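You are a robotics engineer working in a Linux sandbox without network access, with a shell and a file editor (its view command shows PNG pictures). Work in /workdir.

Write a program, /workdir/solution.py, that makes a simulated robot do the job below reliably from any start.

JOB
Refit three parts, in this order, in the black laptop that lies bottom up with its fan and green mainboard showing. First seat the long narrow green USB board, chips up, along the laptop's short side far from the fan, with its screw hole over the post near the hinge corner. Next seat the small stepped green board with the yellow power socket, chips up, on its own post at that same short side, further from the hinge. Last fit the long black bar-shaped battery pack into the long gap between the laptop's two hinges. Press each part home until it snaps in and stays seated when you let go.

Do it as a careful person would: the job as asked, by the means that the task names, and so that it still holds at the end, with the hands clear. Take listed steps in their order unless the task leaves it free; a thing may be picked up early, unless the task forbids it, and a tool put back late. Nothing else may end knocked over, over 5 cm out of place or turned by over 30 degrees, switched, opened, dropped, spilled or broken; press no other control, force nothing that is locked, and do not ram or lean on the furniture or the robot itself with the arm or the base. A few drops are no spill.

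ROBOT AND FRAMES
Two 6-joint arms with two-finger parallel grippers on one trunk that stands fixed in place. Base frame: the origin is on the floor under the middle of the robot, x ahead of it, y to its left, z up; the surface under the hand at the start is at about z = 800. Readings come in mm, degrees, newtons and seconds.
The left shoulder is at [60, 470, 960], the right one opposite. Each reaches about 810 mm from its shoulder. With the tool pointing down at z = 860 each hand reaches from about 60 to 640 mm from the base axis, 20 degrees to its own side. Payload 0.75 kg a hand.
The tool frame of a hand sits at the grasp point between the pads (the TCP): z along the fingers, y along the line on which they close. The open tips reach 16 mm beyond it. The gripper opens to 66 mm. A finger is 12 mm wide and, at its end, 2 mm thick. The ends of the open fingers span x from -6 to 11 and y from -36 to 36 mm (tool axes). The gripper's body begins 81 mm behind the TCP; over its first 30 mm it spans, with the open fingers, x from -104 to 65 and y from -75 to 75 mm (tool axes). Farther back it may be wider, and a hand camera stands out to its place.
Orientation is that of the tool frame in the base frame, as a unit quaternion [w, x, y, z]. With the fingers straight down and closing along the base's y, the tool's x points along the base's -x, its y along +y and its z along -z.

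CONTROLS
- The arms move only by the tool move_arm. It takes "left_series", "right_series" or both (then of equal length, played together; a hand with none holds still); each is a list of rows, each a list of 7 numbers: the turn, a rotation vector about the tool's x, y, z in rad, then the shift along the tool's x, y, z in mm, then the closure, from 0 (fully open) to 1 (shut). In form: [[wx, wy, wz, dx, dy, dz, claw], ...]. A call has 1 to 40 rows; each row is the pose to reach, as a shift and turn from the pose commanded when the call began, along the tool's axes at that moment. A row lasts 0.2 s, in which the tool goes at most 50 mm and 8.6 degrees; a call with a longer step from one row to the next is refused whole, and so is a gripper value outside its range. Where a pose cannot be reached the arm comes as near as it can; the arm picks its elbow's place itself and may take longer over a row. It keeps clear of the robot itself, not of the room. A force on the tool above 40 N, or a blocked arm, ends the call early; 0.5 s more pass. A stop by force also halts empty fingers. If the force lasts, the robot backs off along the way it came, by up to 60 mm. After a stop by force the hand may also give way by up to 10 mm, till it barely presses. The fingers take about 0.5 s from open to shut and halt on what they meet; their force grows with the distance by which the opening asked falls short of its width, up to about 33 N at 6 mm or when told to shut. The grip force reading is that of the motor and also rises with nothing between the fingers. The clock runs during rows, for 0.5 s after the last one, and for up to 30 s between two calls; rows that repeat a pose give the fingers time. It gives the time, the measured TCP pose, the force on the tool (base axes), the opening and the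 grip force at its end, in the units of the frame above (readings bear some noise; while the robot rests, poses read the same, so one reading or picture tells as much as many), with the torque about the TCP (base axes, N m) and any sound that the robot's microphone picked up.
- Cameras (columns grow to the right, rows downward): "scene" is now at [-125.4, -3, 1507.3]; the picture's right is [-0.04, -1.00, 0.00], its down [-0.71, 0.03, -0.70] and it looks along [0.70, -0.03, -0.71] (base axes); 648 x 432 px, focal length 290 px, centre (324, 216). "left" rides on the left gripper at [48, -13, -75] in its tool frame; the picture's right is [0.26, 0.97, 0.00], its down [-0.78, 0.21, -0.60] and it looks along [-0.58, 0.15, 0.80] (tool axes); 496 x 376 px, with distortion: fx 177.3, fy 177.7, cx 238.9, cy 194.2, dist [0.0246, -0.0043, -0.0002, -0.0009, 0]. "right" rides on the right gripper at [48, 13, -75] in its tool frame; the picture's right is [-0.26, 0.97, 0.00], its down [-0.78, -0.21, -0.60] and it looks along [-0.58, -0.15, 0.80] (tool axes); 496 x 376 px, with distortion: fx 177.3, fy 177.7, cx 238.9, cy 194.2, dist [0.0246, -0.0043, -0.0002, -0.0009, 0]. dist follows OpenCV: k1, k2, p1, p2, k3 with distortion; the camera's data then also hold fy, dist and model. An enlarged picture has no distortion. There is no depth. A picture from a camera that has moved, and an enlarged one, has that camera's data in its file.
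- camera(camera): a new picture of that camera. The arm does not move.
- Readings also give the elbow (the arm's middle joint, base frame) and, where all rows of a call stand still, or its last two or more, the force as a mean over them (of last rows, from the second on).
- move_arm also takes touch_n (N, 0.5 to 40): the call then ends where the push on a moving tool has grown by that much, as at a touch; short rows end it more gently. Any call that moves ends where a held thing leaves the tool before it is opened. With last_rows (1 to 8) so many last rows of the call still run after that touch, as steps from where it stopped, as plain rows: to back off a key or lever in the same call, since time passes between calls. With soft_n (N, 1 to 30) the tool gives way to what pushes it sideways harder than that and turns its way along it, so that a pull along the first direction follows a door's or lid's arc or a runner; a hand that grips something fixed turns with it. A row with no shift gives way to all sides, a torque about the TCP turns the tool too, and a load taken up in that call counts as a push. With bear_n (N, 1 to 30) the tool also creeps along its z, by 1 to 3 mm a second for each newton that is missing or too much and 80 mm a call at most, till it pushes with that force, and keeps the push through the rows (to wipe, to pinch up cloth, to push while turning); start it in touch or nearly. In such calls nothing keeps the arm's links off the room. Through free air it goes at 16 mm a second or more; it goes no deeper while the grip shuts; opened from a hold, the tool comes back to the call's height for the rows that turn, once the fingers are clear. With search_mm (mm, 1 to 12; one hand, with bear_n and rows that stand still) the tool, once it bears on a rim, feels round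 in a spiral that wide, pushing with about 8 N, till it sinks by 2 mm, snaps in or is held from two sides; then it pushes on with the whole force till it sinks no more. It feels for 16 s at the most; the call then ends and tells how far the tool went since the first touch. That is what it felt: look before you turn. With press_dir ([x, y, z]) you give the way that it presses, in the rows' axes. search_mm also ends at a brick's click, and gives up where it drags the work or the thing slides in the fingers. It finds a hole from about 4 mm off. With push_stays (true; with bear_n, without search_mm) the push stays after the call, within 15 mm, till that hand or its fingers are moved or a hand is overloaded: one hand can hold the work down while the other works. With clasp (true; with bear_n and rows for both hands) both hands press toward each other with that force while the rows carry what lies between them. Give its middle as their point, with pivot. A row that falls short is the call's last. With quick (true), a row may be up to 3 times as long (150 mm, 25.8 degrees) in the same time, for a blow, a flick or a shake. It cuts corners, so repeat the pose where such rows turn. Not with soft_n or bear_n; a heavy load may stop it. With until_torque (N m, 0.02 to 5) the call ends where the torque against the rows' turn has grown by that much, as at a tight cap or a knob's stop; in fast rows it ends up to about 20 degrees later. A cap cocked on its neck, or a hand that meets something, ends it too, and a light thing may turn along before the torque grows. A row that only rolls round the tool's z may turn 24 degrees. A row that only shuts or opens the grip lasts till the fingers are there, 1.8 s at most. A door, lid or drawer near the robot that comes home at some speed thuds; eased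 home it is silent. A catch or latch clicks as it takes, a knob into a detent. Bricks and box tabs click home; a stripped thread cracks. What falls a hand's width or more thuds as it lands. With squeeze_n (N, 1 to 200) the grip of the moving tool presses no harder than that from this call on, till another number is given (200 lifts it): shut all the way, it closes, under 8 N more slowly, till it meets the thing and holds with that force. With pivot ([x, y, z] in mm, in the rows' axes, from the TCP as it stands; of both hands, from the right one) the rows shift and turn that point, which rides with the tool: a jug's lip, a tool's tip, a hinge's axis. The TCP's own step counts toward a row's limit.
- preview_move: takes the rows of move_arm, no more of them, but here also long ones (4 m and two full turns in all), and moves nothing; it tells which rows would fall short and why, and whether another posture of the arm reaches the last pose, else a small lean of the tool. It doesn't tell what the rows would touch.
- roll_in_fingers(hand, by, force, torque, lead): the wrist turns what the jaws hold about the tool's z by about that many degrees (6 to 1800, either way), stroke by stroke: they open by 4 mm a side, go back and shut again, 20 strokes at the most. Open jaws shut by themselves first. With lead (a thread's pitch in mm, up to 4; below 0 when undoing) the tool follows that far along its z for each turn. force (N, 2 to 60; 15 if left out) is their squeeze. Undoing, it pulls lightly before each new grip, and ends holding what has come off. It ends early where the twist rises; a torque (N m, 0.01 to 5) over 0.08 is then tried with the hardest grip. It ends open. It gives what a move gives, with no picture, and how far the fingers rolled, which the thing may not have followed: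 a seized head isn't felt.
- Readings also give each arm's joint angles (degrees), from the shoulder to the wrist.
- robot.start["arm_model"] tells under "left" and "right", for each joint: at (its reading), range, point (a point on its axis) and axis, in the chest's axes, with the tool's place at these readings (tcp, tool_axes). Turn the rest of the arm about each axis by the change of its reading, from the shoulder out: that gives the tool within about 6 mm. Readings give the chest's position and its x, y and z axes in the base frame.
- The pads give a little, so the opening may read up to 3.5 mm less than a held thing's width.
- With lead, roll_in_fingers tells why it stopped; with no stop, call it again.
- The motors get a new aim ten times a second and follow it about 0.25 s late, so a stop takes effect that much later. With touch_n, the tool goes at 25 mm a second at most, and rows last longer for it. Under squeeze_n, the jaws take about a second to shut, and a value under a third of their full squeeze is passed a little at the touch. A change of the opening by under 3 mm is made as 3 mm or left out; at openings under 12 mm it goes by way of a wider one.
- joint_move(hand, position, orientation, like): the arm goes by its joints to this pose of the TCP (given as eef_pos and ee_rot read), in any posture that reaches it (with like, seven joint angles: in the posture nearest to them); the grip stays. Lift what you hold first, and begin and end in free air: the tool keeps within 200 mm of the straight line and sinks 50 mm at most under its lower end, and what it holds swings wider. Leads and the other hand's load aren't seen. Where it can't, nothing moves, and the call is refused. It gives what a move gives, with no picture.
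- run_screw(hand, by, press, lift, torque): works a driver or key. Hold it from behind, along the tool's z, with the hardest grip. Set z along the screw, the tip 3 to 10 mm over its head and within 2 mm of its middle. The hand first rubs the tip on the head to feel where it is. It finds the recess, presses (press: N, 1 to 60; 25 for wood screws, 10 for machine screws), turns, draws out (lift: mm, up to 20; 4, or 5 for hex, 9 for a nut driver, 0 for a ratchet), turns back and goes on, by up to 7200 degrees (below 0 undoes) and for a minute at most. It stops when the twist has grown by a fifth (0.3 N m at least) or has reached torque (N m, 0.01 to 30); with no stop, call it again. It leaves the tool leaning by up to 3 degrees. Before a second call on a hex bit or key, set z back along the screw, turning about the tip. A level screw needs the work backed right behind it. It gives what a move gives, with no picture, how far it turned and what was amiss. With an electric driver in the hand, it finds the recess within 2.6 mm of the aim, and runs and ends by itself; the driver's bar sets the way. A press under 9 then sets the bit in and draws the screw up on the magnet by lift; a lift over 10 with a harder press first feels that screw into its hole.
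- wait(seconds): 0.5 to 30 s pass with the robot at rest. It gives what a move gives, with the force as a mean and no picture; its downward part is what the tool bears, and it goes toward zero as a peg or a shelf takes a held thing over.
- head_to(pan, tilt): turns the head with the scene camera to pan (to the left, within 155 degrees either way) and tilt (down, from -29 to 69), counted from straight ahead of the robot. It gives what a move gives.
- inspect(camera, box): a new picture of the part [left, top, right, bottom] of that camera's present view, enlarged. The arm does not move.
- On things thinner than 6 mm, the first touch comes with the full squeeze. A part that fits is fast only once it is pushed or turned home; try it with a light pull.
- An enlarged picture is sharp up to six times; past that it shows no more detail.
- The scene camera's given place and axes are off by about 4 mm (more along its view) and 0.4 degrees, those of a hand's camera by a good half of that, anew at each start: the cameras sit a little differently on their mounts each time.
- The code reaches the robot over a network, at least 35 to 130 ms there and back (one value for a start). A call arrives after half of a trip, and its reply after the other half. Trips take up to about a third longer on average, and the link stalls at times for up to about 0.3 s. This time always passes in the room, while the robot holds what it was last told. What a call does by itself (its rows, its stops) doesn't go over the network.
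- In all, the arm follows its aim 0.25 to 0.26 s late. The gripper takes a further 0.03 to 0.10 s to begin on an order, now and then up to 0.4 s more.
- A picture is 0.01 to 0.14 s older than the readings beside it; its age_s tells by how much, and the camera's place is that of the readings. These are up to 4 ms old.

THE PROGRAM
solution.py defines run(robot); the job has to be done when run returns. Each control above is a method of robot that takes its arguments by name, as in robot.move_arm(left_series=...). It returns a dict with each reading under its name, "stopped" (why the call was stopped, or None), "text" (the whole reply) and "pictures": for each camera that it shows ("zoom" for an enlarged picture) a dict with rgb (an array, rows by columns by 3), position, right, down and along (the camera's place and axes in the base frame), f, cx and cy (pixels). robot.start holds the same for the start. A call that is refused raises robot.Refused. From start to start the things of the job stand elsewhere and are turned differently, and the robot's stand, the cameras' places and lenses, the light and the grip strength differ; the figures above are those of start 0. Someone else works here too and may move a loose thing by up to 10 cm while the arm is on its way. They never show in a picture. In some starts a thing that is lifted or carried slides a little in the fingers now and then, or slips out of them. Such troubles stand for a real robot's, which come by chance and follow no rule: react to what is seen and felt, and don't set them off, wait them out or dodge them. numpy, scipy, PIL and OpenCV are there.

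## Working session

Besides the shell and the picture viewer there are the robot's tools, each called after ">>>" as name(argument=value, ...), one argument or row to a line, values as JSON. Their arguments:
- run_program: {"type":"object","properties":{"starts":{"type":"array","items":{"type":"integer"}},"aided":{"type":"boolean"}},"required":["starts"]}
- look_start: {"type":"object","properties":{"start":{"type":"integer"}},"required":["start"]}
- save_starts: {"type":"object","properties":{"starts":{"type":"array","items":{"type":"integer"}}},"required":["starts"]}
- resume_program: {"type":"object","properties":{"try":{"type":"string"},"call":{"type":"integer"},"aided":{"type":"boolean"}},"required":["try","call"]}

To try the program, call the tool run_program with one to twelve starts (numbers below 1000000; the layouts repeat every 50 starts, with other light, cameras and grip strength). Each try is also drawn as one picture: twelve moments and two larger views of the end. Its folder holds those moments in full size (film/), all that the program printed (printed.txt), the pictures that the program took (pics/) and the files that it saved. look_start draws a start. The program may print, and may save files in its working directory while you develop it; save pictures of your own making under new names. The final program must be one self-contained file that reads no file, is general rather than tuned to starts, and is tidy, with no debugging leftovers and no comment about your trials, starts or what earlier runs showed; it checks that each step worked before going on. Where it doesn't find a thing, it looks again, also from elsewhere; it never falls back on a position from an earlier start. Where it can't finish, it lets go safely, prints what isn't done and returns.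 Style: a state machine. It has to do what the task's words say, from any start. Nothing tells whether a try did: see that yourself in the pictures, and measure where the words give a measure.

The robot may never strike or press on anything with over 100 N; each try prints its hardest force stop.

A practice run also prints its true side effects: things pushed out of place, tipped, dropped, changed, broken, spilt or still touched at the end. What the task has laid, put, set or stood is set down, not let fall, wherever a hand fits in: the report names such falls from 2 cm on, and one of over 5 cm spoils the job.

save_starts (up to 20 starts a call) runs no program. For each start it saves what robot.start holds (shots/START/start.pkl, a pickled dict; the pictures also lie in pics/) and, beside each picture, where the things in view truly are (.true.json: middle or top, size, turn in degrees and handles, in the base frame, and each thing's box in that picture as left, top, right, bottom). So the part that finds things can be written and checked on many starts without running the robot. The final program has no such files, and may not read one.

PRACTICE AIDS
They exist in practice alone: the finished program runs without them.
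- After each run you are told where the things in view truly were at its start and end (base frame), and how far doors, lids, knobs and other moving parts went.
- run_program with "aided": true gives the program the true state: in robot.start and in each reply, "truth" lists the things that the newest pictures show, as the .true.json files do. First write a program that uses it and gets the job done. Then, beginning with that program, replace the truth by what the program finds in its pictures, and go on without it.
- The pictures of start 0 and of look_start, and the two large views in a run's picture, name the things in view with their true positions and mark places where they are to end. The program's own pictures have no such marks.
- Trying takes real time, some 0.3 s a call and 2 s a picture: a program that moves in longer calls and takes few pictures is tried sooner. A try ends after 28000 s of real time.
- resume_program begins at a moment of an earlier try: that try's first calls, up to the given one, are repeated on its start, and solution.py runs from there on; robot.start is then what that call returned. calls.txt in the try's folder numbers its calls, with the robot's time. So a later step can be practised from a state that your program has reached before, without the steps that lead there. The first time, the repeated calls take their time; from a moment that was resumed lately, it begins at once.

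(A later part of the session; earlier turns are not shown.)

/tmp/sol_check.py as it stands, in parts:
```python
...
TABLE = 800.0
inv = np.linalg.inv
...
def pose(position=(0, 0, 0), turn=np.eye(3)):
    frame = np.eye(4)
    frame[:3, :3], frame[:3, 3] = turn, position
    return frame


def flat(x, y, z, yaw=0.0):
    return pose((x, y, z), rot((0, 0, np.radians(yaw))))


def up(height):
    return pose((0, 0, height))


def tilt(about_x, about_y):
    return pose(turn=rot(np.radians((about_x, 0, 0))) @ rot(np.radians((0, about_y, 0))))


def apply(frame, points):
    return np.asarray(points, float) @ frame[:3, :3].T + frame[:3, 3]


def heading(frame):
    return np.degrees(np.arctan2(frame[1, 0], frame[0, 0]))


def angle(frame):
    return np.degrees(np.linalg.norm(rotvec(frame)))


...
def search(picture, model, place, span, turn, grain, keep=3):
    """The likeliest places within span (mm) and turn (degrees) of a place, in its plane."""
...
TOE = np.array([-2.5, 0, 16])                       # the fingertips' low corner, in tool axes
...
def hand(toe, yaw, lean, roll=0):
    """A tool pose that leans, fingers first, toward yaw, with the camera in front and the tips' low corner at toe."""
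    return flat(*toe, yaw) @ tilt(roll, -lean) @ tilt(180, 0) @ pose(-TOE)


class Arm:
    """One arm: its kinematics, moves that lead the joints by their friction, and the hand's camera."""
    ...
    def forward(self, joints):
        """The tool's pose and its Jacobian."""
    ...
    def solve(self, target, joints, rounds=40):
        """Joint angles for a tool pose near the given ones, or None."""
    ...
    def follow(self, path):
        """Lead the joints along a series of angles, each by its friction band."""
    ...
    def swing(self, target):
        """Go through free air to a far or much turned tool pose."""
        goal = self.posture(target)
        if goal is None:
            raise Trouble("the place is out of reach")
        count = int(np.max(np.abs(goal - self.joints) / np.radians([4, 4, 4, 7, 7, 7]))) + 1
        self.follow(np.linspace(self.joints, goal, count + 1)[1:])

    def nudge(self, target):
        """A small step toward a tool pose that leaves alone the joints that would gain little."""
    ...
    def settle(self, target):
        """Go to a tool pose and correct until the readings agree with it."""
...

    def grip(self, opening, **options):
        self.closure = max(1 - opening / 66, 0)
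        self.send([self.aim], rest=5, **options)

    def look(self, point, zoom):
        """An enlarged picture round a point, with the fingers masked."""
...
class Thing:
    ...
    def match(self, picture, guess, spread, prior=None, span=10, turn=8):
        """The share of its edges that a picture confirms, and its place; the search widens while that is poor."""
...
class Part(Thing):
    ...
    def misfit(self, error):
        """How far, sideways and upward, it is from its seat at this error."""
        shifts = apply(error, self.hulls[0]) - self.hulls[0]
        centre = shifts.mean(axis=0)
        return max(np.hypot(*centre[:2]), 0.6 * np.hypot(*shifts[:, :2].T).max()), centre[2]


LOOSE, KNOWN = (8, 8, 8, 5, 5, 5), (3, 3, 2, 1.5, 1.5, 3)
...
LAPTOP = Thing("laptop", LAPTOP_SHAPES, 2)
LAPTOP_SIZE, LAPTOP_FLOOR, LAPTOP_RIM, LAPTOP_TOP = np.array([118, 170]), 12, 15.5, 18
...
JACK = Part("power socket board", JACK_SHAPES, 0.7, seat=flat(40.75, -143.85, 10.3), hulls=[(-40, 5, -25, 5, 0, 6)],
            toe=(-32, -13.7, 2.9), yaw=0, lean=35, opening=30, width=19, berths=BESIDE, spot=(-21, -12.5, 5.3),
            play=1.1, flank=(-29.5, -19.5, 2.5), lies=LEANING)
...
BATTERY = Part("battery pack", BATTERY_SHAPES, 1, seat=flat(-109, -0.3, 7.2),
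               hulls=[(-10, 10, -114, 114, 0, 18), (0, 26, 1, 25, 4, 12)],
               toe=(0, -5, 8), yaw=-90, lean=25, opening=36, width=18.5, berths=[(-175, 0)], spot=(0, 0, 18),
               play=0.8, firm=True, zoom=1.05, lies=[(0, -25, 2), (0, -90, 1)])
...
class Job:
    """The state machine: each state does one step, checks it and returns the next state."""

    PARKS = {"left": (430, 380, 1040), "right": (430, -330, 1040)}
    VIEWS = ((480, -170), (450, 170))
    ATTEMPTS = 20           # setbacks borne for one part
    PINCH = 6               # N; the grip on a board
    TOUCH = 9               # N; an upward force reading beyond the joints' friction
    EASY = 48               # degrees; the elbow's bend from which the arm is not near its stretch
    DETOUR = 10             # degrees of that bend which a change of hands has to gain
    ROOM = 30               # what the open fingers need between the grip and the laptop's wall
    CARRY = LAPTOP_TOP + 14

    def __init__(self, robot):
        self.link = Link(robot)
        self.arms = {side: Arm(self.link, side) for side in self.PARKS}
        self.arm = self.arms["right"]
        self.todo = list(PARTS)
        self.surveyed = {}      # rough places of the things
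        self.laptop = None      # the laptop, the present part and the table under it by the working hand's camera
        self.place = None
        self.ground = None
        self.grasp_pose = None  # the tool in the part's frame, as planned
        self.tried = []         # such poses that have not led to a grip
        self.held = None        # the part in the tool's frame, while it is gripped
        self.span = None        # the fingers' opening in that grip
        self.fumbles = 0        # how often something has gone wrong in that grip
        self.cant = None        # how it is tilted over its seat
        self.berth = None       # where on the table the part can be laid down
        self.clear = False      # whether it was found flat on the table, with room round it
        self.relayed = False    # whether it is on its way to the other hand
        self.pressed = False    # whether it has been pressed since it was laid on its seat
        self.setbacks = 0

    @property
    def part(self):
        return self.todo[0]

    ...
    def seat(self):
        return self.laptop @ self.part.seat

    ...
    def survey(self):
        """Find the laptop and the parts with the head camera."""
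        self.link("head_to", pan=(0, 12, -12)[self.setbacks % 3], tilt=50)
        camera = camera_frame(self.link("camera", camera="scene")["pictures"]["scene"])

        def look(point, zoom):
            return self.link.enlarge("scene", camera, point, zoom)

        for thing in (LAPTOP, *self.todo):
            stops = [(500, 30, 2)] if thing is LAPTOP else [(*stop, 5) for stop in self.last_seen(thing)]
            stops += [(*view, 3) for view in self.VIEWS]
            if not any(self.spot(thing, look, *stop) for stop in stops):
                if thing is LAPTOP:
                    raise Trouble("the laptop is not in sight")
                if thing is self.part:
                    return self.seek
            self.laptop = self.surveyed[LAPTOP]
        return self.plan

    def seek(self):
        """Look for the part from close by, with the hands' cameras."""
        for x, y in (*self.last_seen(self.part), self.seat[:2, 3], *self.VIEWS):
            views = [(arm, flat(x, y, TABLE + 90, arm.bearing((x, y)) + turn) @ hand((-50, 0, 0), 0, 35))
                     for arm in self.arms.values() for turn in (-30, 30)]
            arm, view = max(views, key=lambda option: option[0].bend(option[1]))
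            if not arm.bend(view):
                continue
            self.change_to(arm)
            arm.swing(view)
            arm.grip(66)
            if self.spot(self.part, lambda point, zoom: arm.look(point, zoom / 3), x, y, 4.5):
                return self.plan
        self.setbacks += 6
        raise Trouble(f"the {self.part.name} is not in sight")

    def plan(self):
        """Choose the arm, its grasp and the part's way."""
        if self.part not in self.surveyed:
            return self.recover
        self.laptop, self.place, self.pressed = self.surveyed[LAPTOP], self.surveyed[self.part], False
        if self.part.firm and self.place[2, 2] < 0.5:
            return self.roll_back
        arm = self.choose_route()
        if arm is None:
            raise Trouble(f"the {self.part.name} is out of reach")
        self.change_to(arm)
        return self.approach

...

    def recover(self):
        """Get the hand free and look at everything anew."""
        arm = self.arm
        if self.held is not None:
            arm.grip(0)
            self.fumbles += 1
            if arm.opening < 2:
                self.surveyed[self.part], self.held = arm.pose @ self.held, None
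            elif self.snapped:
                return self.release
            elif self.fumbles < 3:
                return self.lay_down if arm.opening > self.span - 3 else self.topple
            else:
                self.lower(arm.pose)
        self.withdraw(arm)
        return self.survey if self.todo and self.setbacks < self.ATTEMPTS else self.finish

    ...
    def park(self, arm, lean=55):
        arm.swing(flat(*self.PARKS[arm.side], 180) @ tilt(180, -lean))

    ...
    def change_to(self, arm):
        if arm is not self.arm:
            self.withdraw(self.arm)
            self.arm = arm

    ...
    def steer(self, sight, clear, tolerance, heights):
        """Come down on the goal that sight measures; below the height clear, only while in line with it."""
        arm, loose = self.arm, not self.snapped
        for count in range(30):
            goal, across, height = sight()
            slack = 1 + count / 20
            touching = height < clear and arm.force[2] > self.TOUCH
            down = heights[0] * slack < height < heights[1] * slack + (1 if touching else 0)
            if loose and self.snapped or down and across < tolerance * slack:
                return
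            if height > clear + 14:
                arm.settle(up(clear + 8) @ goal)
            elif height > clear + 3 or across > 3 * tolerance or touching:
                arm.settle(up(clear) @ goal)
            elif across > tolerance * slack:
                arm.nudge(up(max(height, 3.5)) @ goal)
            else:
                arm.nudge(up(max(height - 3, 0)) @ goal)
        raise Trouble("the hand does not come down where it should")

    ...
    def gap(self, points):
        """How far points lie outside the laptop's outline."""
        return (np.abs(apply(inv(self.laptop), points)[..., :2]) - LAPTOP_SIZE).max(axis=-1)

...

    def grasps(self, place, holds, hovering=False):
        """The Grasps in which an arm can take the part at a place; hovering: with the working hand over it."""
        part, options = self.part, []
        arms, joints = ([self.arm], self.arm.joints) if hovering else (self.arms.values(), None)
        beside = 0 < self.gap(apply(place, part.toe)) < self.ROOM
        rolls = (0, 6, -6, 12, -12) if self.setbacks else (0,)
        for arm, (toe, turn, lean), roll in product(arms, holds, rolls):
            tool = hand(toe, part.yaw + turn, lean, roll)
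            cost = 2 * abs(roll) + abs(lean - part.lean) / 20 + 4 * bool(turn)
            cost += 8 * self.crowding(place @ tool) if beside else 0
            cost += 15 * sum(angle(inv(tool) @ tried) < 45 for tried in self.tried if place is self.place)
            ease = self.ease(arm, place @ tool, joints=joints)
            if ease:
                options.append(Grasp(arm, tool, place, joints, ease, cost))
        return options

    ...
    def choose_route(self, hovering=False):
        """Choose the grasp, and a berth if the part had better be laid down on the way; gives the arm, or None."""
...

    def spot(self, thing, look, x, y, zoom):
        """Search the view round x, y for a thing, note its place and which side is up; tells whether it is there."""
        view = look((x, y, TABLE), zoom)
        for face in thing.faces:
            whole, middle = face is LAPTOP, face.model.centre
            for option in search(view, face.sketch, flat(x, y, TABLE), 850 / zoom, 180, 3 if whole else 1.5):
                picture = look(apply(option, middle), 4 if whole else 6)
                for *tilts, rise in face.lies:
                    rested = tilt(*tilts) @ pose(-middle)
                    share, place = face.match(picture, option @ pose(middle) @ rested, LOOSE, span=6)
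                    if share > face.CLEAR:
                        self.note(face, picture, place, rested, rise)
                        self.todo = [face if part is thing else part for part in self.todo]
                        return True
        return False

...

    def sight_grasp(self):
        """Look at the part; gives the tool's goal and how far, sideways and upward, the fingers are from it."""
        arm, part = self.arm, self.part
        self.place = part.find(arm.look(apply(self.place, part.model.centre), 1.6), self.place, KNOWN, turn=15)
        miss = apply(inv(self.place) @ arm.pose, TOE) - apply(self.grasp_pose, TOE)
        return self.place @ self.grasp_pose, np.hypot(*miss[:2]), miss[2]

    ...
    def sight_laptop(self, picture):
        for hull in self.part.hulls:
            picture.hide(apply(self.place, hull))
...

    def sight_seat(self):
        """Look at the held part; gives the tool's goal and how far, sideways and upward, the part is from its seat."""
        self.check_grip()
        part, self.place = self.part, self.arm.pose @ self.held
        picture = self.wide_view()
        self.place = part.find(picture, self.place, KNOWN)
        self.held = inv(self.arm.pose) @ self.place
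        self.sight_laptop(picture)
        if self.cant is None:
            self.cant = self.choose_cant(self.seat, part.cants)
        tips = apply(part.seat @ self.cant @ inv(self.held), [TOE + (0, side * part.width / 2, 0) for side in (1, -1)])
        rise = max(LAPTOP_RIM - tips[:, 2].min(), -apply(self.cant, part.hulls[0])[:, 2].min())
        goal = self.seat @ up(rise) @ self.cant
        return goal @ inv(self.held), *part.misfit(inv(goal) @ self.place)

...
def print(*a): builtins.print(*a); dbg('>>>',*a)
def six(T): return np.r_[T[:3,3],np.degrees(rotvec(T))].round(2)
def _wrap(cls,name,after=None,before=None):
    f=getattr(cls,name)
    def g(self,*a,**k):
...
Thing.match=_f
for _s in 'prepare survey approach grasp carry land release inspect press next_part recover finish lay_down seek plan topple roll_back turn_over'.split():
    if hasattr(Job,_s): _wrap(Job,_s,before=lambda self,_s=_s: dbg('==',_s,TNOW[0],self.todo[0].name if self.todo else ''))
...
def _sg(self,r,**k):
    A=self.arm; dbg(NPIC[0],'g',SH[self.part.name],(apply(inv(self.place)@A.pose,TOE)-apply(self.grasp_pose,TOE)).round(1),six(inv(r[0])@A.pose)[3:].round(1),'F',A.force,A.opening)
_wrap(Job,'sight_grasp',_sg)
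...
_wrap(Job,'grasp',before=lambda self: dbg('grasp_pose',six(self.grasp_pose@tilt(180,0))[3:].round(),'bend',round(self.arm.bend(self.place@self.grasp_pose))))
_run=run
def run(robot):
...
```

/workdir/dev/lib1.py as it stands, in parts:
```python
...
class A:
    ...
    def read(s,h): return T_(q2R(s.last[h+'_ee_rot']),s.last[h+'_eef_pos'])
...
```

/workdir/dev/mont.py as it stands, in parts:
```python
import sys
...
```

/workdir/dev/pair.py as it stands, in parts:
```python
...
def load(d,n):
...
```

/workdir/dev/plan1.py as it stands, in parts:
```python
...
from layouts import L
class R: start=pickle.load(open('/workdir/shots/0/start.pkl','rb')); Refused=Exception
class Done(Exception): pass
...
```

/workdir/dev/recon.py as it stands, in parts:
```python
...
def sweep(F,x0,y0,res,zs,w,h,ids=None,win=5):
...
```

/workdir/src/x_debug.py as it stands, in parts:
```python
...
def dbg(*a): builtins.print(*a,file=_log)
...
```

View /workdir/pics/m2.png

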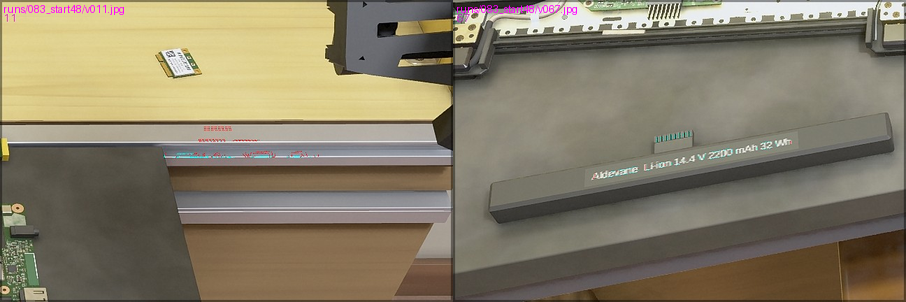

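View /workdir/runs/082_start44/film.png

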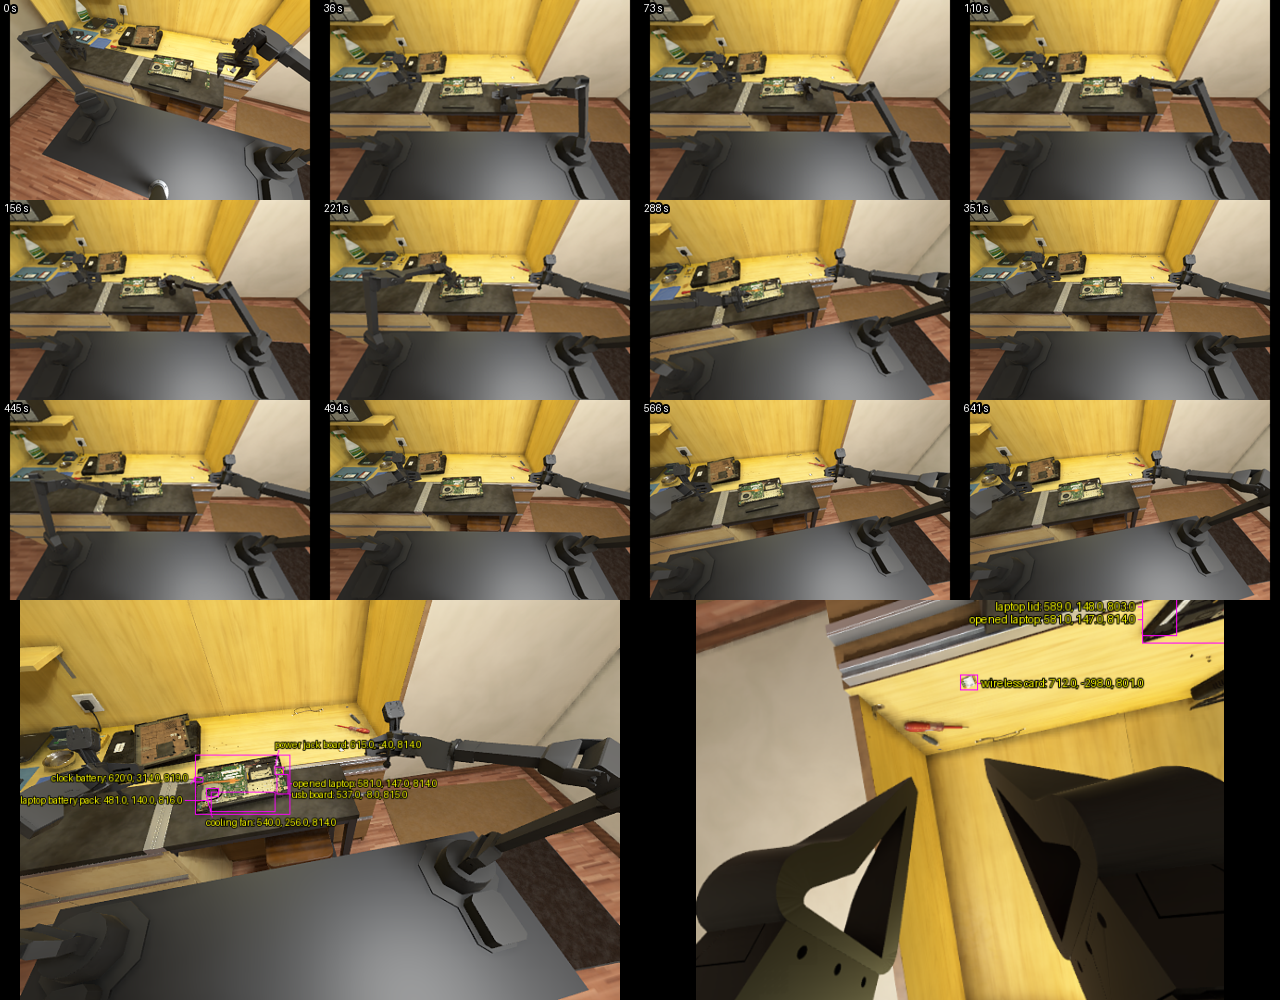

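```bash
cd /workdir && python3 dev/mont.py 4 0.62 runs/082_start44/pics/{207,221,238,242,253,256,266,286,290,299,314,317,330,346,361,364,373,390,409,425}_zoom.png
```

```text
(no output)
```

View /workdir/pics/m.png

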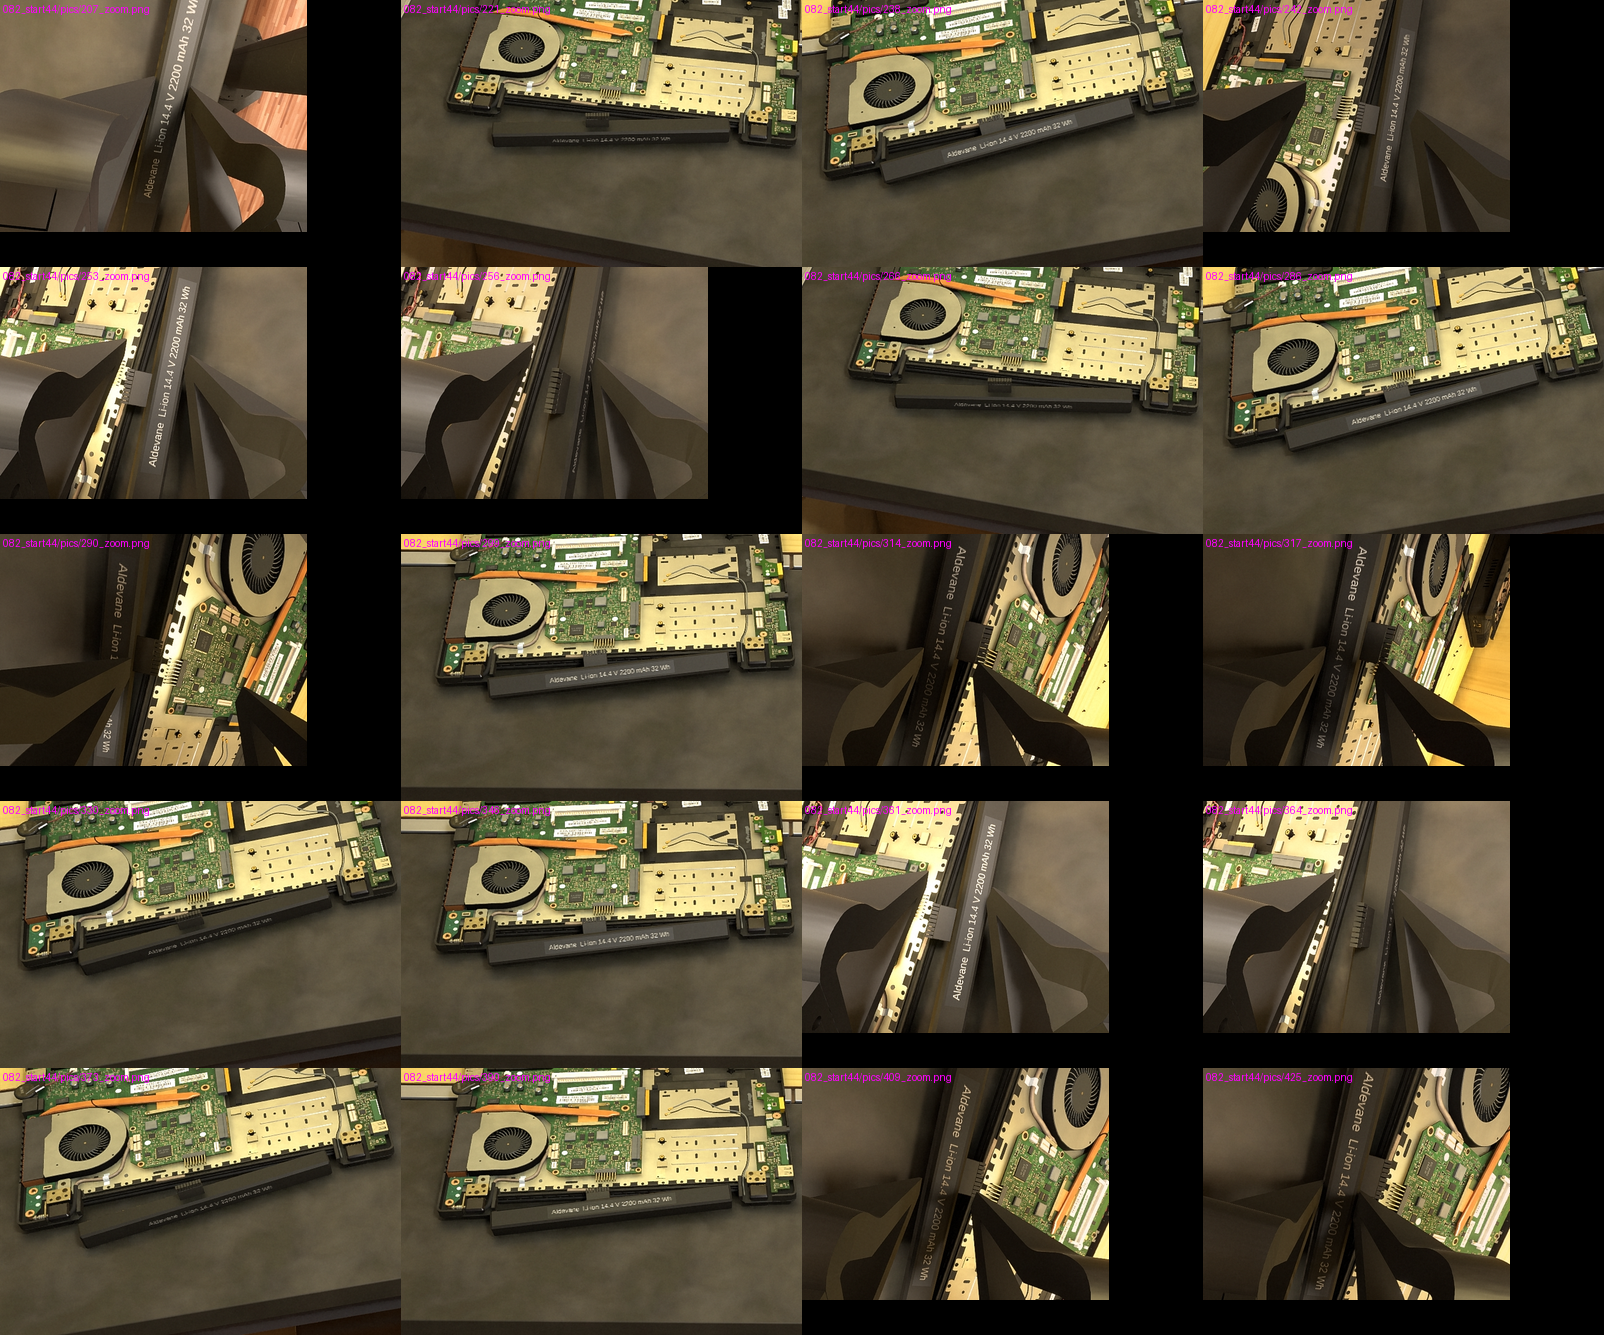

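```bash
cd /workdir && cat > src/x_far.py <<'E'

def run(robot):
    job=Job(robot); job.park(job.arms['left']); arm=job.arms['right']; job.park(arm)
    rows=[]
    def show(tag):
        J=arm.forward(arm.joints)[1]; d=arm.aim-arm.joints
        F=np.linalg.solve(J.T,arm.STIFFNESS*d)[:3]
        dbg(tag,np.degrees(arm.joints[1:3]).round(1),'d',np.degrees(d).round(2),'F',arm.force.round(),round(np.linalg.norm(arm.force)),'pred',F.round(),'band',np.degrees(arm.band[1:3]).ravel().round(2))
        rows.append((J,d,arm.force))
    def go(tag,dq):
        try: arm.follow([arm.joints+np.radians(dq)])
        except Trouble as t: dbg('STOP',str(t)[:60])
        show(tag)
    arm.swing(arm.forward(np.radians([46,48,50,-30,43,-119]))[0]); show('there')
    for bend in (42,33,26):
        for k in range(3):
            go('elbow',[0,0,(bend-np.degrees(arm.joints[2]))/(3-k),0,0,0])
        for n,s,e in (('sh+',2,0),('sh-',-1,0),('el+',0,1.5),('el-',0,-1.5),('out',1,-1.5),('in',-1,1.5),('rest',0,0),('sh+',2,0)):
            go(n,[0,s,e,0,0,0])
    pickle.dump(rows,open('rows.pkl','wb'))
E
./mk src/x_debug.py src/x_far.py
```

```text
(no output)
```

>>> run_program(
  starts=[47],
)

```text
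start 47: the program ran to its end; ended at 53 s after 36 calls; force stops 1, the hardest at 40 N; side effects: none; picture: runs/084_start47/film.png
truly, at the start (base frame, mm): opened laptop middle [596.0, 161.0, 814.0], turned -85.0 degrees; usb board middle [510.0, -99.0, 803.0], turned -90.0 degrees; laptop battery pack middle [383.0, 200.0, 809.0], turned -90.0 degrees; power jack board middle [628.0, -92.0, 803.0], turned -90.0 degrees; black aerial lead middle [604.0, 62.0, 811.0]; grey aerial lead middle [610.0, 60.0, 811.0]; cooling fan middle [554.0, 269.0, 814.0], turned to -0.0 degrees (shut 0.0, open 360.0); wireless card middle [712.0, -248.0, 801.0], turned -78.0 degrees; laptop lid middle [605.0, 162.0, 803.0], turned to -0.0 degrees (shut 0.0, open 135.0); clock battery middle [634.0, 328.0, 819.0], turned -85.0 degrees
truly, at the end (base frame, mm): opened laptop middle [596.0, 161.0, 814.0], turned -85.0 degrees; grey aerial lead middle [610.0, 60.0, 811.0]; black aerial lead middle [604.0, 62.0, 811.0]; power jack board middle [628.0, -92.0, 803.0], turned -90.0 degrees; cooling fan middle [554.0, 269.0, 814.0], turned to -0.0 degrees (shut 0.0, open 360.0); usb board middle [510.0, -99.0, 803.0], turned -90.0 degrees; laptop battery pack middle [383.0, 200.0, 809.0], turned -90.0 degrees; clock battery middle [634.0, 328.0, 819.0], turned -85.0 degrees; laptop lid middle [605.0, 162.0, 803.0], turned to -0.0 degrees (shut 0.0, open 135.0); wireless card middle [712.0, -248.0, 801.0], turned -78.0 degrees
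truly, parts that move: cooling fan turns from 0 (shut) to 360 (open) degrees: -0 at the start, -0 to -0 on the way, -0 at the end; laptop lid turns from 0 (shut) to 135 (open) degrees: -0 at the start, -0 to -0 on the way, -0 at the end
```

```bash
cd /workdir && cut -c1-175 runs/084_start47/log.txt | grep -v '!!' | sed 's/  */ /g'
```

```text
there [49.3 49.5] d [ 0.21 0.49 -0.22 -0.25 -0.07 0.11] F [-21. -24. -2.] 32 pred [11. 13. -1.] band [-0.75 1.24 0.18 0.4 ]
elbow [49.3 46.1] d [ 0.08 -0.74 0.68 -0.48 -0.79 0.41] F [-13. -14. -3.] 20 pred [-37. -38. -9.] band [-0.75 1.24 0.73 0.4 ]
elbow [49.3 43.4] d [ 0.07 -0.76 0.94 -0.51 -0.81 0.51] F [-16. -18. -5.] 25 pred [-49. -50. -14.] band [-0.75 1.24 1.04 0.4 ]
elbow [49.3 42.4] d [ 0.09 -0.73 0.27 -0.49 -0.62 0.41] F [-14. -16. -5.] 22 pred [-27. -27. -6.] band [-0.75 1.24 0.89 0.4 ]
sh+ [51.2 43.4] d [ 0.1 0.6 -0.1 -0.19 0.13 -0.09] F [-4. -4. 3.] 7 pred [13. 15. -0.] band [-0.67 1.24 0.89 0.4 ]
sh- [50.5 43.9] d [ 0.06 -2.23 0.37 -0.2 -0.07 0.21] F [23. 25. -0.] 34 pred [-51. -52. -0.] band [-0.83 1.38 0.89 0.4 ]
el+ [50.5 47.2] d [ 0.11 -0.8 -0.58 0.11 0.14 -0.39] F [20. 21. 1.] 29 pred [6. 6. 8.] band [-0.83 1.38 -0.15 0.2 ]
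el- [50.4 45.5] d [ 0.1 -0.78 -0.07 -0.2 -0.37 0.11] F [-5. -5. -3.] 7 pred [-13. -13. 1.] band [-0.83 1.38 -0.04 0.18]
out [51.6 43.7] d [ 0.06 0.43 0.1 -0.2 -0.35 0.11] F [-22. -25. -2.] 34 pred [ 2. 2. -3.] band [-0.9 1.36 0.08 0.17]
in [50.8 44.3] d [ 0.08 -2.49 1.15 -0.3 -0.49 0.11] F [21. 22. -3.] 30 pred [-81. -84. -8.] band [-1. 1.41 0.41 0.26]
rest [50.7 44.5] d [ 0.07 -0.93 0.17 -0.11 -0.29 0.11] F [11. 11. -0.] 15 pred [-22. -23. -1.] band [-1. 1.41 0.41 0.26]
sh+ [51.8 45.5] d [-0.02 1.3 -0.6 0.1 -0.27 -0.29] F [5. 5. 5.] 9 pred [39. 40. 0.] band [-0.66 1.52 0.41 0.26]
elbow [51.8 42.3] d [ 0.07 -0.62 -0.81 0. -0.28 -0.19] F [-10. -12. -6.] 16 pred [16. 16. 8.] band [-0.66 1.52 -0.09 0.29]
elbow [51.8 38.1] d [-0.02 -0.63 -0.87 0.2 -0.33 -0.29] F [ -9. -10. -6.] 15 pred [21. 20. 11.] band [-0.66 1.52 -0.36 0.3 ]
elbow [51.7 30.3] d [ 0.1 -0.61 2.05 -0.99 -1.28 1.11] F [-16. -18. -4.] 25 pred [-142. -146. -64.] band [-0.66 1.52 1.69 0.29]
sh+ [56.3 27.1] d [-0.03 -1.71 4.88 -1.5 -2.6 1.91] F [-18. -21. -4.] 28 pred [-404. -422. -148.] band [-2.9 1.48 1.69 0.29]
sh- [54.8 25.4] d [ 0.04 -3.86 3.4 -1.19 -2.11 1.31] F [-0. -1. -9.] 9 pred [-412. -432. -162.] band [-2.62 1.42 1.69 0.29]
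el+ [54.3 27.8] d [ 0.05 -2.2 1.07 -0.1 -0.41 0.01] F [24. 26. 3.] 35 pred [-138. -145. -44.] band [-2.62 1.42 1.07 0.25]
el- [54.3 25.8] d [ 0.07 -2.55 1.32 -0.2 -0.92 0.31] F [12. 12. -1.] 17 pred [-191. -202. -71.] band [-2.62 1.42 1.31 0.22]
out [54.2 25.5] d [ 0.08 -0.18 -0.09 -0.2 -0.19 0.01] F [-13. -15. -5.] 21 pred [-3. -3. -1.] band [-2.04 1.48 0.88 0.26]
STOP the right arm was stopped: stopped in row 3 (right hand): th
in [51.6 28.3] d [0. 0. 0. 0. 0. 0.] F [24. 25. 2.] 35 pred [-0. -0. -0.] band [-2.04 1.48 0.88 0.26]
rest [51.6 28.7] d [ 0.03 -2. 0.56 -0.09 -0.33 -0.09] F [19. 20. 3.] 28 pred [-94. -99. -33.] band [-2.04 1.48 0.88 0.26]
sh+ [53.4 27.8] d [ 0.06 -0.4 1.76 -0.51 -0.78 0.71] F [-22. -26. -6.] 35 pred [-129. -135. -57.] band [-1.89 1.48 0.88 0.26]
elbow [53.5 26.4] d [ 0.1 -1.95 1.44 -0.49 -0.69 0.51] F [-3. -3. -4.] 6 pred [-171. -179. -68.] band [-1.89 1.48 1.37 0.25]
elbow [53.5 26.3] d [ 0.08 -1.88 0.98 -0.4 -0.25 0.11] F [ 8. 9. -0.] 12 pred [-134. -140. -50.] band [-1.89 1.48 1.31 0.25]
elbow [53.4 25.6] d [ 0.09 -1.85 1.46 -0.6 -0.8 0.61] F [-11. -12. -8.] 18 pred [-179. -188. -75.] band [-1.89 1.48 1.45 0.25]
sh+ [57.3 22.1] d [ 0.09 -2.28 4.92 -1. -1.84 1.41] F [-20. -23. -5.] 31 pred [-594. -625. -238.] band [-3.22 1.48 1.45 0.25]
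sh- [56.5 17.8] d [ 0.07 -4.93 5.8 -0.9 -2.46 1.61] F [ 1. 0. -7.] 8 pred [-1316. -1387. -630.] band [-3.37 1.5 1.45 0.25]
el+ [56.3 17.7] d [ 0.07 -3.18 3.3 -0.6 -0.96 0.81] F [ 1. 1. -4.] 4 pred [-778. -819. -375.] band [-3.37 1.5 2.5 0.32]
el- [56.3 16.4] d [ 0.07 -3.33 2.01 -0.6 -0.77 0.61] F [-0. -2. -8.] 8 pred [-733. -772. -365.] band [-3.37 1.5 2.42 0.32]
out [56.3 14.6] d [ 0.04 -0.9 2.35 -0.39 -0.93 0.51] F [-5. -8. 0.] 9 pred [-855. -903. -468.] band [-2.84 1.56 2.52 0.32]
in [53.9 16.9] d [ 0.08 -2.97 2.08 -0.6 -0.81 0.71] F [ 8. 10. -2.] 13 pred [-641. -677. -359.] band [-2.14 1.46 2.2 0.28]
rest [54. 13.7] d [ 0.07 -2.26 5.33 -0.9 -2.38 1.71] F [-6. -8. -1.] 10 pred [-2616. -2766. -1646.] band [-2.14 1.46 2.2 0.28]
sh+ [55. 16.3] d [ 0.07 0.34 -0.39 -0.1 -0.07 0.01] F [2. 1. 4.] 4 pred [104. 111. 56.] band [-1.51 1.5 2.2 0.28]
```

```bash
cd /workdir && cat > dev/fmax.py <<'E'
import glob,re,numpy as np,collections
out={}
for f in sorted(glob.glob('runs/0[4-9]*_start*/log.txt')):
    st=int(re.search(r'start(\d+)',f).group(1)); bend=None; part=None; mx=0; b=None
    for l in open(f):
        m=re.match(r'== (\w+) [\d.]+ (.*)',l)
        if m: state,part=m.groups()
        m=re.match(r'cant .* bend (\d+) now \[(.*)\]',l)
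        if m and part and part.startswith('power') and state=='land': b=float(m.group(2).split()[2])
        m=re.search(r'^\d+ s .* F \[([^\]]*)\]',l)
        if m and part and part.startswith('power') and state=='land':
            F=np.array(m.group(1).split(),float); mx=max(mx,np.hypot(*F[:2]))
    if b: out[st]=(b,round(mx))
rows=sorted((b,m,s) for s,(b,m) in out.items())
print(len(rows)); print(' '.join('%d:%dN(%d)'%r for r in rows))
E
python3 dev/fmax.py
```

```text
59
33:36N(47) 41:31N(211) 43:30N(44) 45:30N(75) 45:31N(212) 46:22N(252) 46:28N(273) 47:27N(20) 47:27N(21) 47:27N(113) 47:28N(102) 47:29N(111) 47:31N(261) 47:34N(256) 48:25N(268) 48:27N(258) 48:29N(264) 49:25N(114) 49:25N(263) 49:26N(48) 49:26N(116) 49:31N(33) 50:13N(25) 50:26N(9) 50:27N(104) 50:27N(209) 50:28N(118) 50:29N(304) 51:24N(3) 51:25N(221) 51:27N(30) 51:27N(260) 51:28N(254) 51:28N(312) 52:28N(110) 52:29N(6) 53:24N(103) 55:26N(326) 56:22N(253) 56:26N(43) 57:25N(226) 58:20N(32) 59:29N(7) 60:19N(39) 61:25N(229) 61:26N(119) 66:22N(215) 70:18N(207) 70:22N(217) 70:22N(301) 71:19N(77) 72:19N(27) 72:20N(1) 73:19N(227) 73:22N(201) 74:21N(0) 79:16N(250) 79:19N(5) 86:17N(205)
```

```bash
cd /workdir && ls shots | tr '\n' ' '; cat > dev/seatease.py <<'E'
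import sys,pickle,glob,re,numpy as np
sys.path.insert(0,'/tmp'); import importlib; S=importlib.import_module('sol_check')
from sol_check import *
class R: start=pickle.load(open('shots/0/start.pkl','rb'))
job=S.Job(R); job.todo=[JACK]
L={}
for f in sorted(glob.glob('runs/0*_start*/log.txt')):
    st=int(re.search(r'start(\d+)',f).group(1))%50
    for l in open(f):
        m=re.match(r"spot laptop \d+ \('', array\(\[([^\]]*)\]",l) or re.match(r"spot laptop \d+ \[([^\]]*)\]",l)
        if m:
            v=np.array(m.group(1).replace(',',' ').split(),float); L[st]=(v[0],v[1],v[5]); break
for st,v in {40:(496,96,2),41:(539,110,-13),42:(460,162,8),45:(513,0,-3),46:(544,70,4),49:(508,33,9)}.items(): L.setdefault(st,v)
def ease(lap,arms):
    job.laptop=lap
    return max(job.ease(job.arms[a],up(2)@job.seat@c@hand(JACK.toe,0,41)) for a in arms for c in JACK.cants)
rows=[]
for st,(x,y,t) in L.items():
    lap=flat(x,y,800,t); rows.append((round(ease(lap,['right'])),round(ease(lap,['left'])),round(ease(lap@flat(0,-32,0),['right'])),st,round(x),round(y),round(t)))
print(len(rows))
for r in sorted(rows,key=lambda r:max(r[:2]))[:14]: print(r)
E
(cd /workdir && ./mk && python3 dev/seatease.py)
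```

```text
0 1 10 11 12 13 14 15 16 17 18 19 2 3 30 33 4 5 52 6 7 8 9 41
(32, 0, 48, 47, 596, 162, 5)
(41, 0, 54, 44, 591, 152, 4)
(51, 0, 54, 14, 597, 78, 20)
(55, 55, 65, 30, 529, 172, 8)
(58, 0, 56, 11, 605, 38, 20)
(59, 0, 59, 4, 599, 79, 12)
(61, 61, 71, 16, 529, 161, 1)
(62, 37, 65, 23, 502, 153, 18)
(57, 63, 69, 18, 553, 153, -6)
(64, 0, 66, 8, 584, 77, 10)
(65, 0, 67, 12, 564, 111, 8)
(65, 0, 69, 39, 498, 107, 25)
(66, 0, 71, 10, 503, 134, 15)
(60, 67, 72, 21, 531, 160, -3)
```

```bash
cd /workdir && python3 - <<'E'
import re
p='src/e_job.py'; s=open(p).read()
def rep(a,b,n=1):
    global s
    assert s.count(a)==n,(a,s.count(a))
    s=s.replace(a,b)
# ---- best sighting
rep("if not any(self.spot(thing, look, *stop) for stop in stops):","if not self.spot(thing, look, stops):")
rep("lambda point, zoom: arm.look(point, zoom / 3), x, y, 4.5):","lambda point, zoom: arm.look(point, zoom / 3), [(x, y, 4.5)]):")
a=s.index("    def spot(self"); b=s.index("    def sight_grasp(self)")
s=s[:a]+'''    def spot(self, thing, look, stops):
        """Note a thing's place and which side is up, from its best sighting; tells whether there is one."""
        best = 0
        for share, face, place in self.sightings(thing, look, stops):
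            if share > best:
                best, found = share, (face, place)
            if best > thing.SURE:
                break
        if best:
            face, self.surveyed[face] = found
            self.todo = [face if part is thing else part for part in self.todo]
        return best > 0

    def sightings(self, thing, look, stops):
        """The share, face and place of whatever looks like a thing in the views at some stops (x, y, zoom)."""
        for x, y, zoom in stops:
            view = look((x, y, TABLE), zoom)
            for face in thing.faces:
                whole, middle = face is LAPTOP, face.model.centre
                for option in search(view, face.sketch, flat(x, y, TABLE), 850 / zoom, 180, 3 if whole else 1.5):
                    picture = look(apply(option, middle), 4 if whole else 6)
                    for *tilts, rise in face.lies:
                        rested = tilt(*tilts) @ pose(-middle)
                        share, place = face.match(picture, option @ pose(middle) @ rested, LOOSE, span=6)
                        eye = (inv(place) @ picture.camera)[:3, 3]
                        if share > face.CLEAR and eye[2] > np.linalg.norm(eye) / 3:     # edge on, it fits any line
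                            yield share, face, self.grounded(face, picture, place, rested, rise)

    def grounded(self, thing, picture, place, rested, rise):
        """A place seen from afar, moved along the line of sight to the height at which the thing must lie."""
        middle = thing.model.centre
        eye, centre = picture.camera[:3, 3], apply(place, middle)
        height = TABLE + middle[2] + rise + (0 if thing is LAPTOP else LAPTOP_FLOOR * (self.gap(centre) < 0))
        centre = eye + (centre - eye) * (height - eye[2]) / (centre - eye)[2]
        usual = flat(*centre, heading(place @ inv(rested))) @ rested
        askew = angle(inv(usual) @ place) > 15
        return pose(centre, place[:3, :3]) @ pose(-middle) if askew else usual

'''+s[b:]
# ---- steer along the normal of what is approached
rep('''        """Come down on the goal that sight measures; below the height clear, only while in line with it."""''',
    '''        """Come squarely down on the goal that sight measures; below the height clear, only while in line with it."""''')
rep("goal, across, height = sight()","base, tool, across, height = sight()")
rep("arm.settle(up(clear + 8) @ goal)","arm.settle(base @ up(clear + 8) @ tool)")
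rep("arm.settle(up(clear) @ goal)","arm.settle(base @ up(clear) @ tool)")
rep("arm.nudge(up(max(height, 3.5)) @ goal)","arm.nudge(base @ up(max(height, 3.5)) @ tool)")
rep("arm.nudge(up(max(height - 3, 0)) @ goal)","arm.nudge(base @ up(max(height - 3, 0)) @ tool)")
rep('''"""Look at the part; gives the tool's goal and how far, sideways and upward, the fingers are from it."""''',
    '''"""Look at the part; gives its place, the tool's goal in that, and how far off it is, sideways and upward."""''')
rep("return self.place @ self.grasp_pose, np.hypot(*miss[:2]), miss[2]","return self.place, self.grasp_pose, np.hypot(*miss[:2]), miss[2]")
rep('''"""Look at the held part; gives the tool's goal and how far, sideways and upward, the part is from its seat."""''',
    '''"""Look at the held part; gives its seat, the tool's goal in that, and how far off the part is."""''')
rep('''        goal = self.seat @ up(rise) @ self.cant
        return goal @ inv(self.held), *part.misfit(inv(goal) @ self.place)''',
'''        goal = up(rise) @ self.cant
        return self.seat, goal @ inv(self.held), *part.misfit(inv(self.seat) @ self.place @ inv(goal))''')
# ---- slide
rep('''    DETOUR = 10 ''','''    STRAINED = 40           # the bend under which the joints' friction reads as nearly an overload
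    DETOUR = 10 ''')
rep('''    CARRY = LAPTOP_TOP + 14
''','''    SLIDE = 30              # how far the laptop may be pushed to bring a seat into reach
    CARRY = LAPTOP_TOP + 14
''')
rep('''        self.setbacks = 0

    @property''','''        self.slid = False       # whether the laptop has been pushed
        self.setbacks = 0

    @property''')
rep('''            return self.roll_back
        arm = self.choose_route()''','''            return self.roll_back
        if self.needs_slide():
            return self.slide_laptop
        arm = self.choose_route()''')
rep('''    def recover(self):''','''    def slide_laptop(self):
        """Push the laptop by its fan side a little toward the right arm, for which the seat is too far out."""
        arm, run_up = self.arms["left"], 15

        def tool(height):
            return self.laptop @ hand((50, LAPTOP_SIZE[1] + run_up + 9, height), -65, 30)

        self.change_to(arm)
        arm.swing(tool(110))
        for height in (70, 35):
            arm.settle(tool(height))
            self.sight_laptop(arm.look(apply(self.laptop, (0, 60, LAPTOP_FLOOR)), 1.05))
        arm.grip(0)
        arm.settle(tool(8))
        self.slid = True
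        arm.sweep(run_up + self.SLIDE)
        return self.recover

    def recover(self):''')
rep('''    def grasps(self, place''','''    def needs_slide(self):
        """Whether the seat is at the end of both arms' reach, and the laptop may and can be pushed nearer."""
        part = self.part
        if self.slid or 0 < self.gap(apply(self.place, part.toe)) < self.ROOM + self.SLIDE:
            return False
        return all(self.ease(arm, self.seat @ cant @ hand(toe, part.yaw, lean)) < self.STRAINED
                   for cant in part.cants for toe, _, lean in part.holds for arm in self.arms.values())

    def grasps(self, place''')
open(p,'w').write(s)
p='src/d_arm.py'; s=open(p).read()
rep('''    def grip(self, opening''','''    def sweep(self, distance):
        """Turn clockwise about the waist alone until the hand has gone that far against what is there; then return."""
        first, start = self.aim, self.pose
        step = np.radians([-0.4 * self.axes[0, 2], 0, 0, 0, 0, 0])
        for _ in range(40):
            if np.hypot(*(self.pose - start)[:2, 3]) > distance - 2 or np.linalg.norm(self.force) > 33:
                break
            self.send([self.aim + step])
        self.send(np.linspace(self.aim, first, 6)[1:])

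    def grip(self, opening''')
open(p,'w').write(s)
p='src/x_debug.py'; s=open(p).read()
rep("roll_back turn_over'","roll_back turn_over slide_laptop'")
rep("six(inv(r[0])@A.pose)","six(inv(r[0]@r[1])@A.pose)")
rep("_run=run","""_sw=Arm.sweep
def _sweep(self,d):
    send=self.send
    def s2(*a,**k):
        send(*a,**k); dbg('   sweep',apply(self.pose,TOE).round(1),self.force)
    self.send=s2
    try: _sw(self,d)
    finally: del self.send
Arm.sweep=_sweep
_wrap(Job,'sight_laptop',lambda self,r,p: self.slid or self.arm.side!='left' or self.part is BATTERY or dbg(NPIC[0],'laptop',SH['laptop'],apply(inv(self.laptop)@self.arm.pose,TOE).round(1)))
_run=run""")
open(p,'w').write(s)
E
awk 'length>120{print FILENAME": "FNR}' src/[a-e]_*.py; ./mk src/x_debug.py; python3 - <<'E'
import sys,pickle,time; sys.path.insert(0,'/tmp')
import os; os.chdir('/tmp')
from sol_check import *
class R: start=pickle.load(open('/workdir/shots/0/start.pkl','rb'))
job=Job(R); job.todo=[JACK]; job.place=flat(650,-80,800)
for lap in (flat(596,162,800,5),flat(500,100,800,0)):
    job.laptop=lap; t=time.time(); builtins.print(job.needs_slide(),time.time()-t)
    a=job.arms['left']; builtins.print([round(a.bend(lap@hand((50,194,h),-65,30))) for h in (110,70,8)],a.axes[0])
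E
```

```text
True 4.4608142375946045
[67, 71, 74] [ 0.  0. -1.]
False 3.2901763916015625e-05
[89, 92, 94] [ 0.  0. -1.]
```

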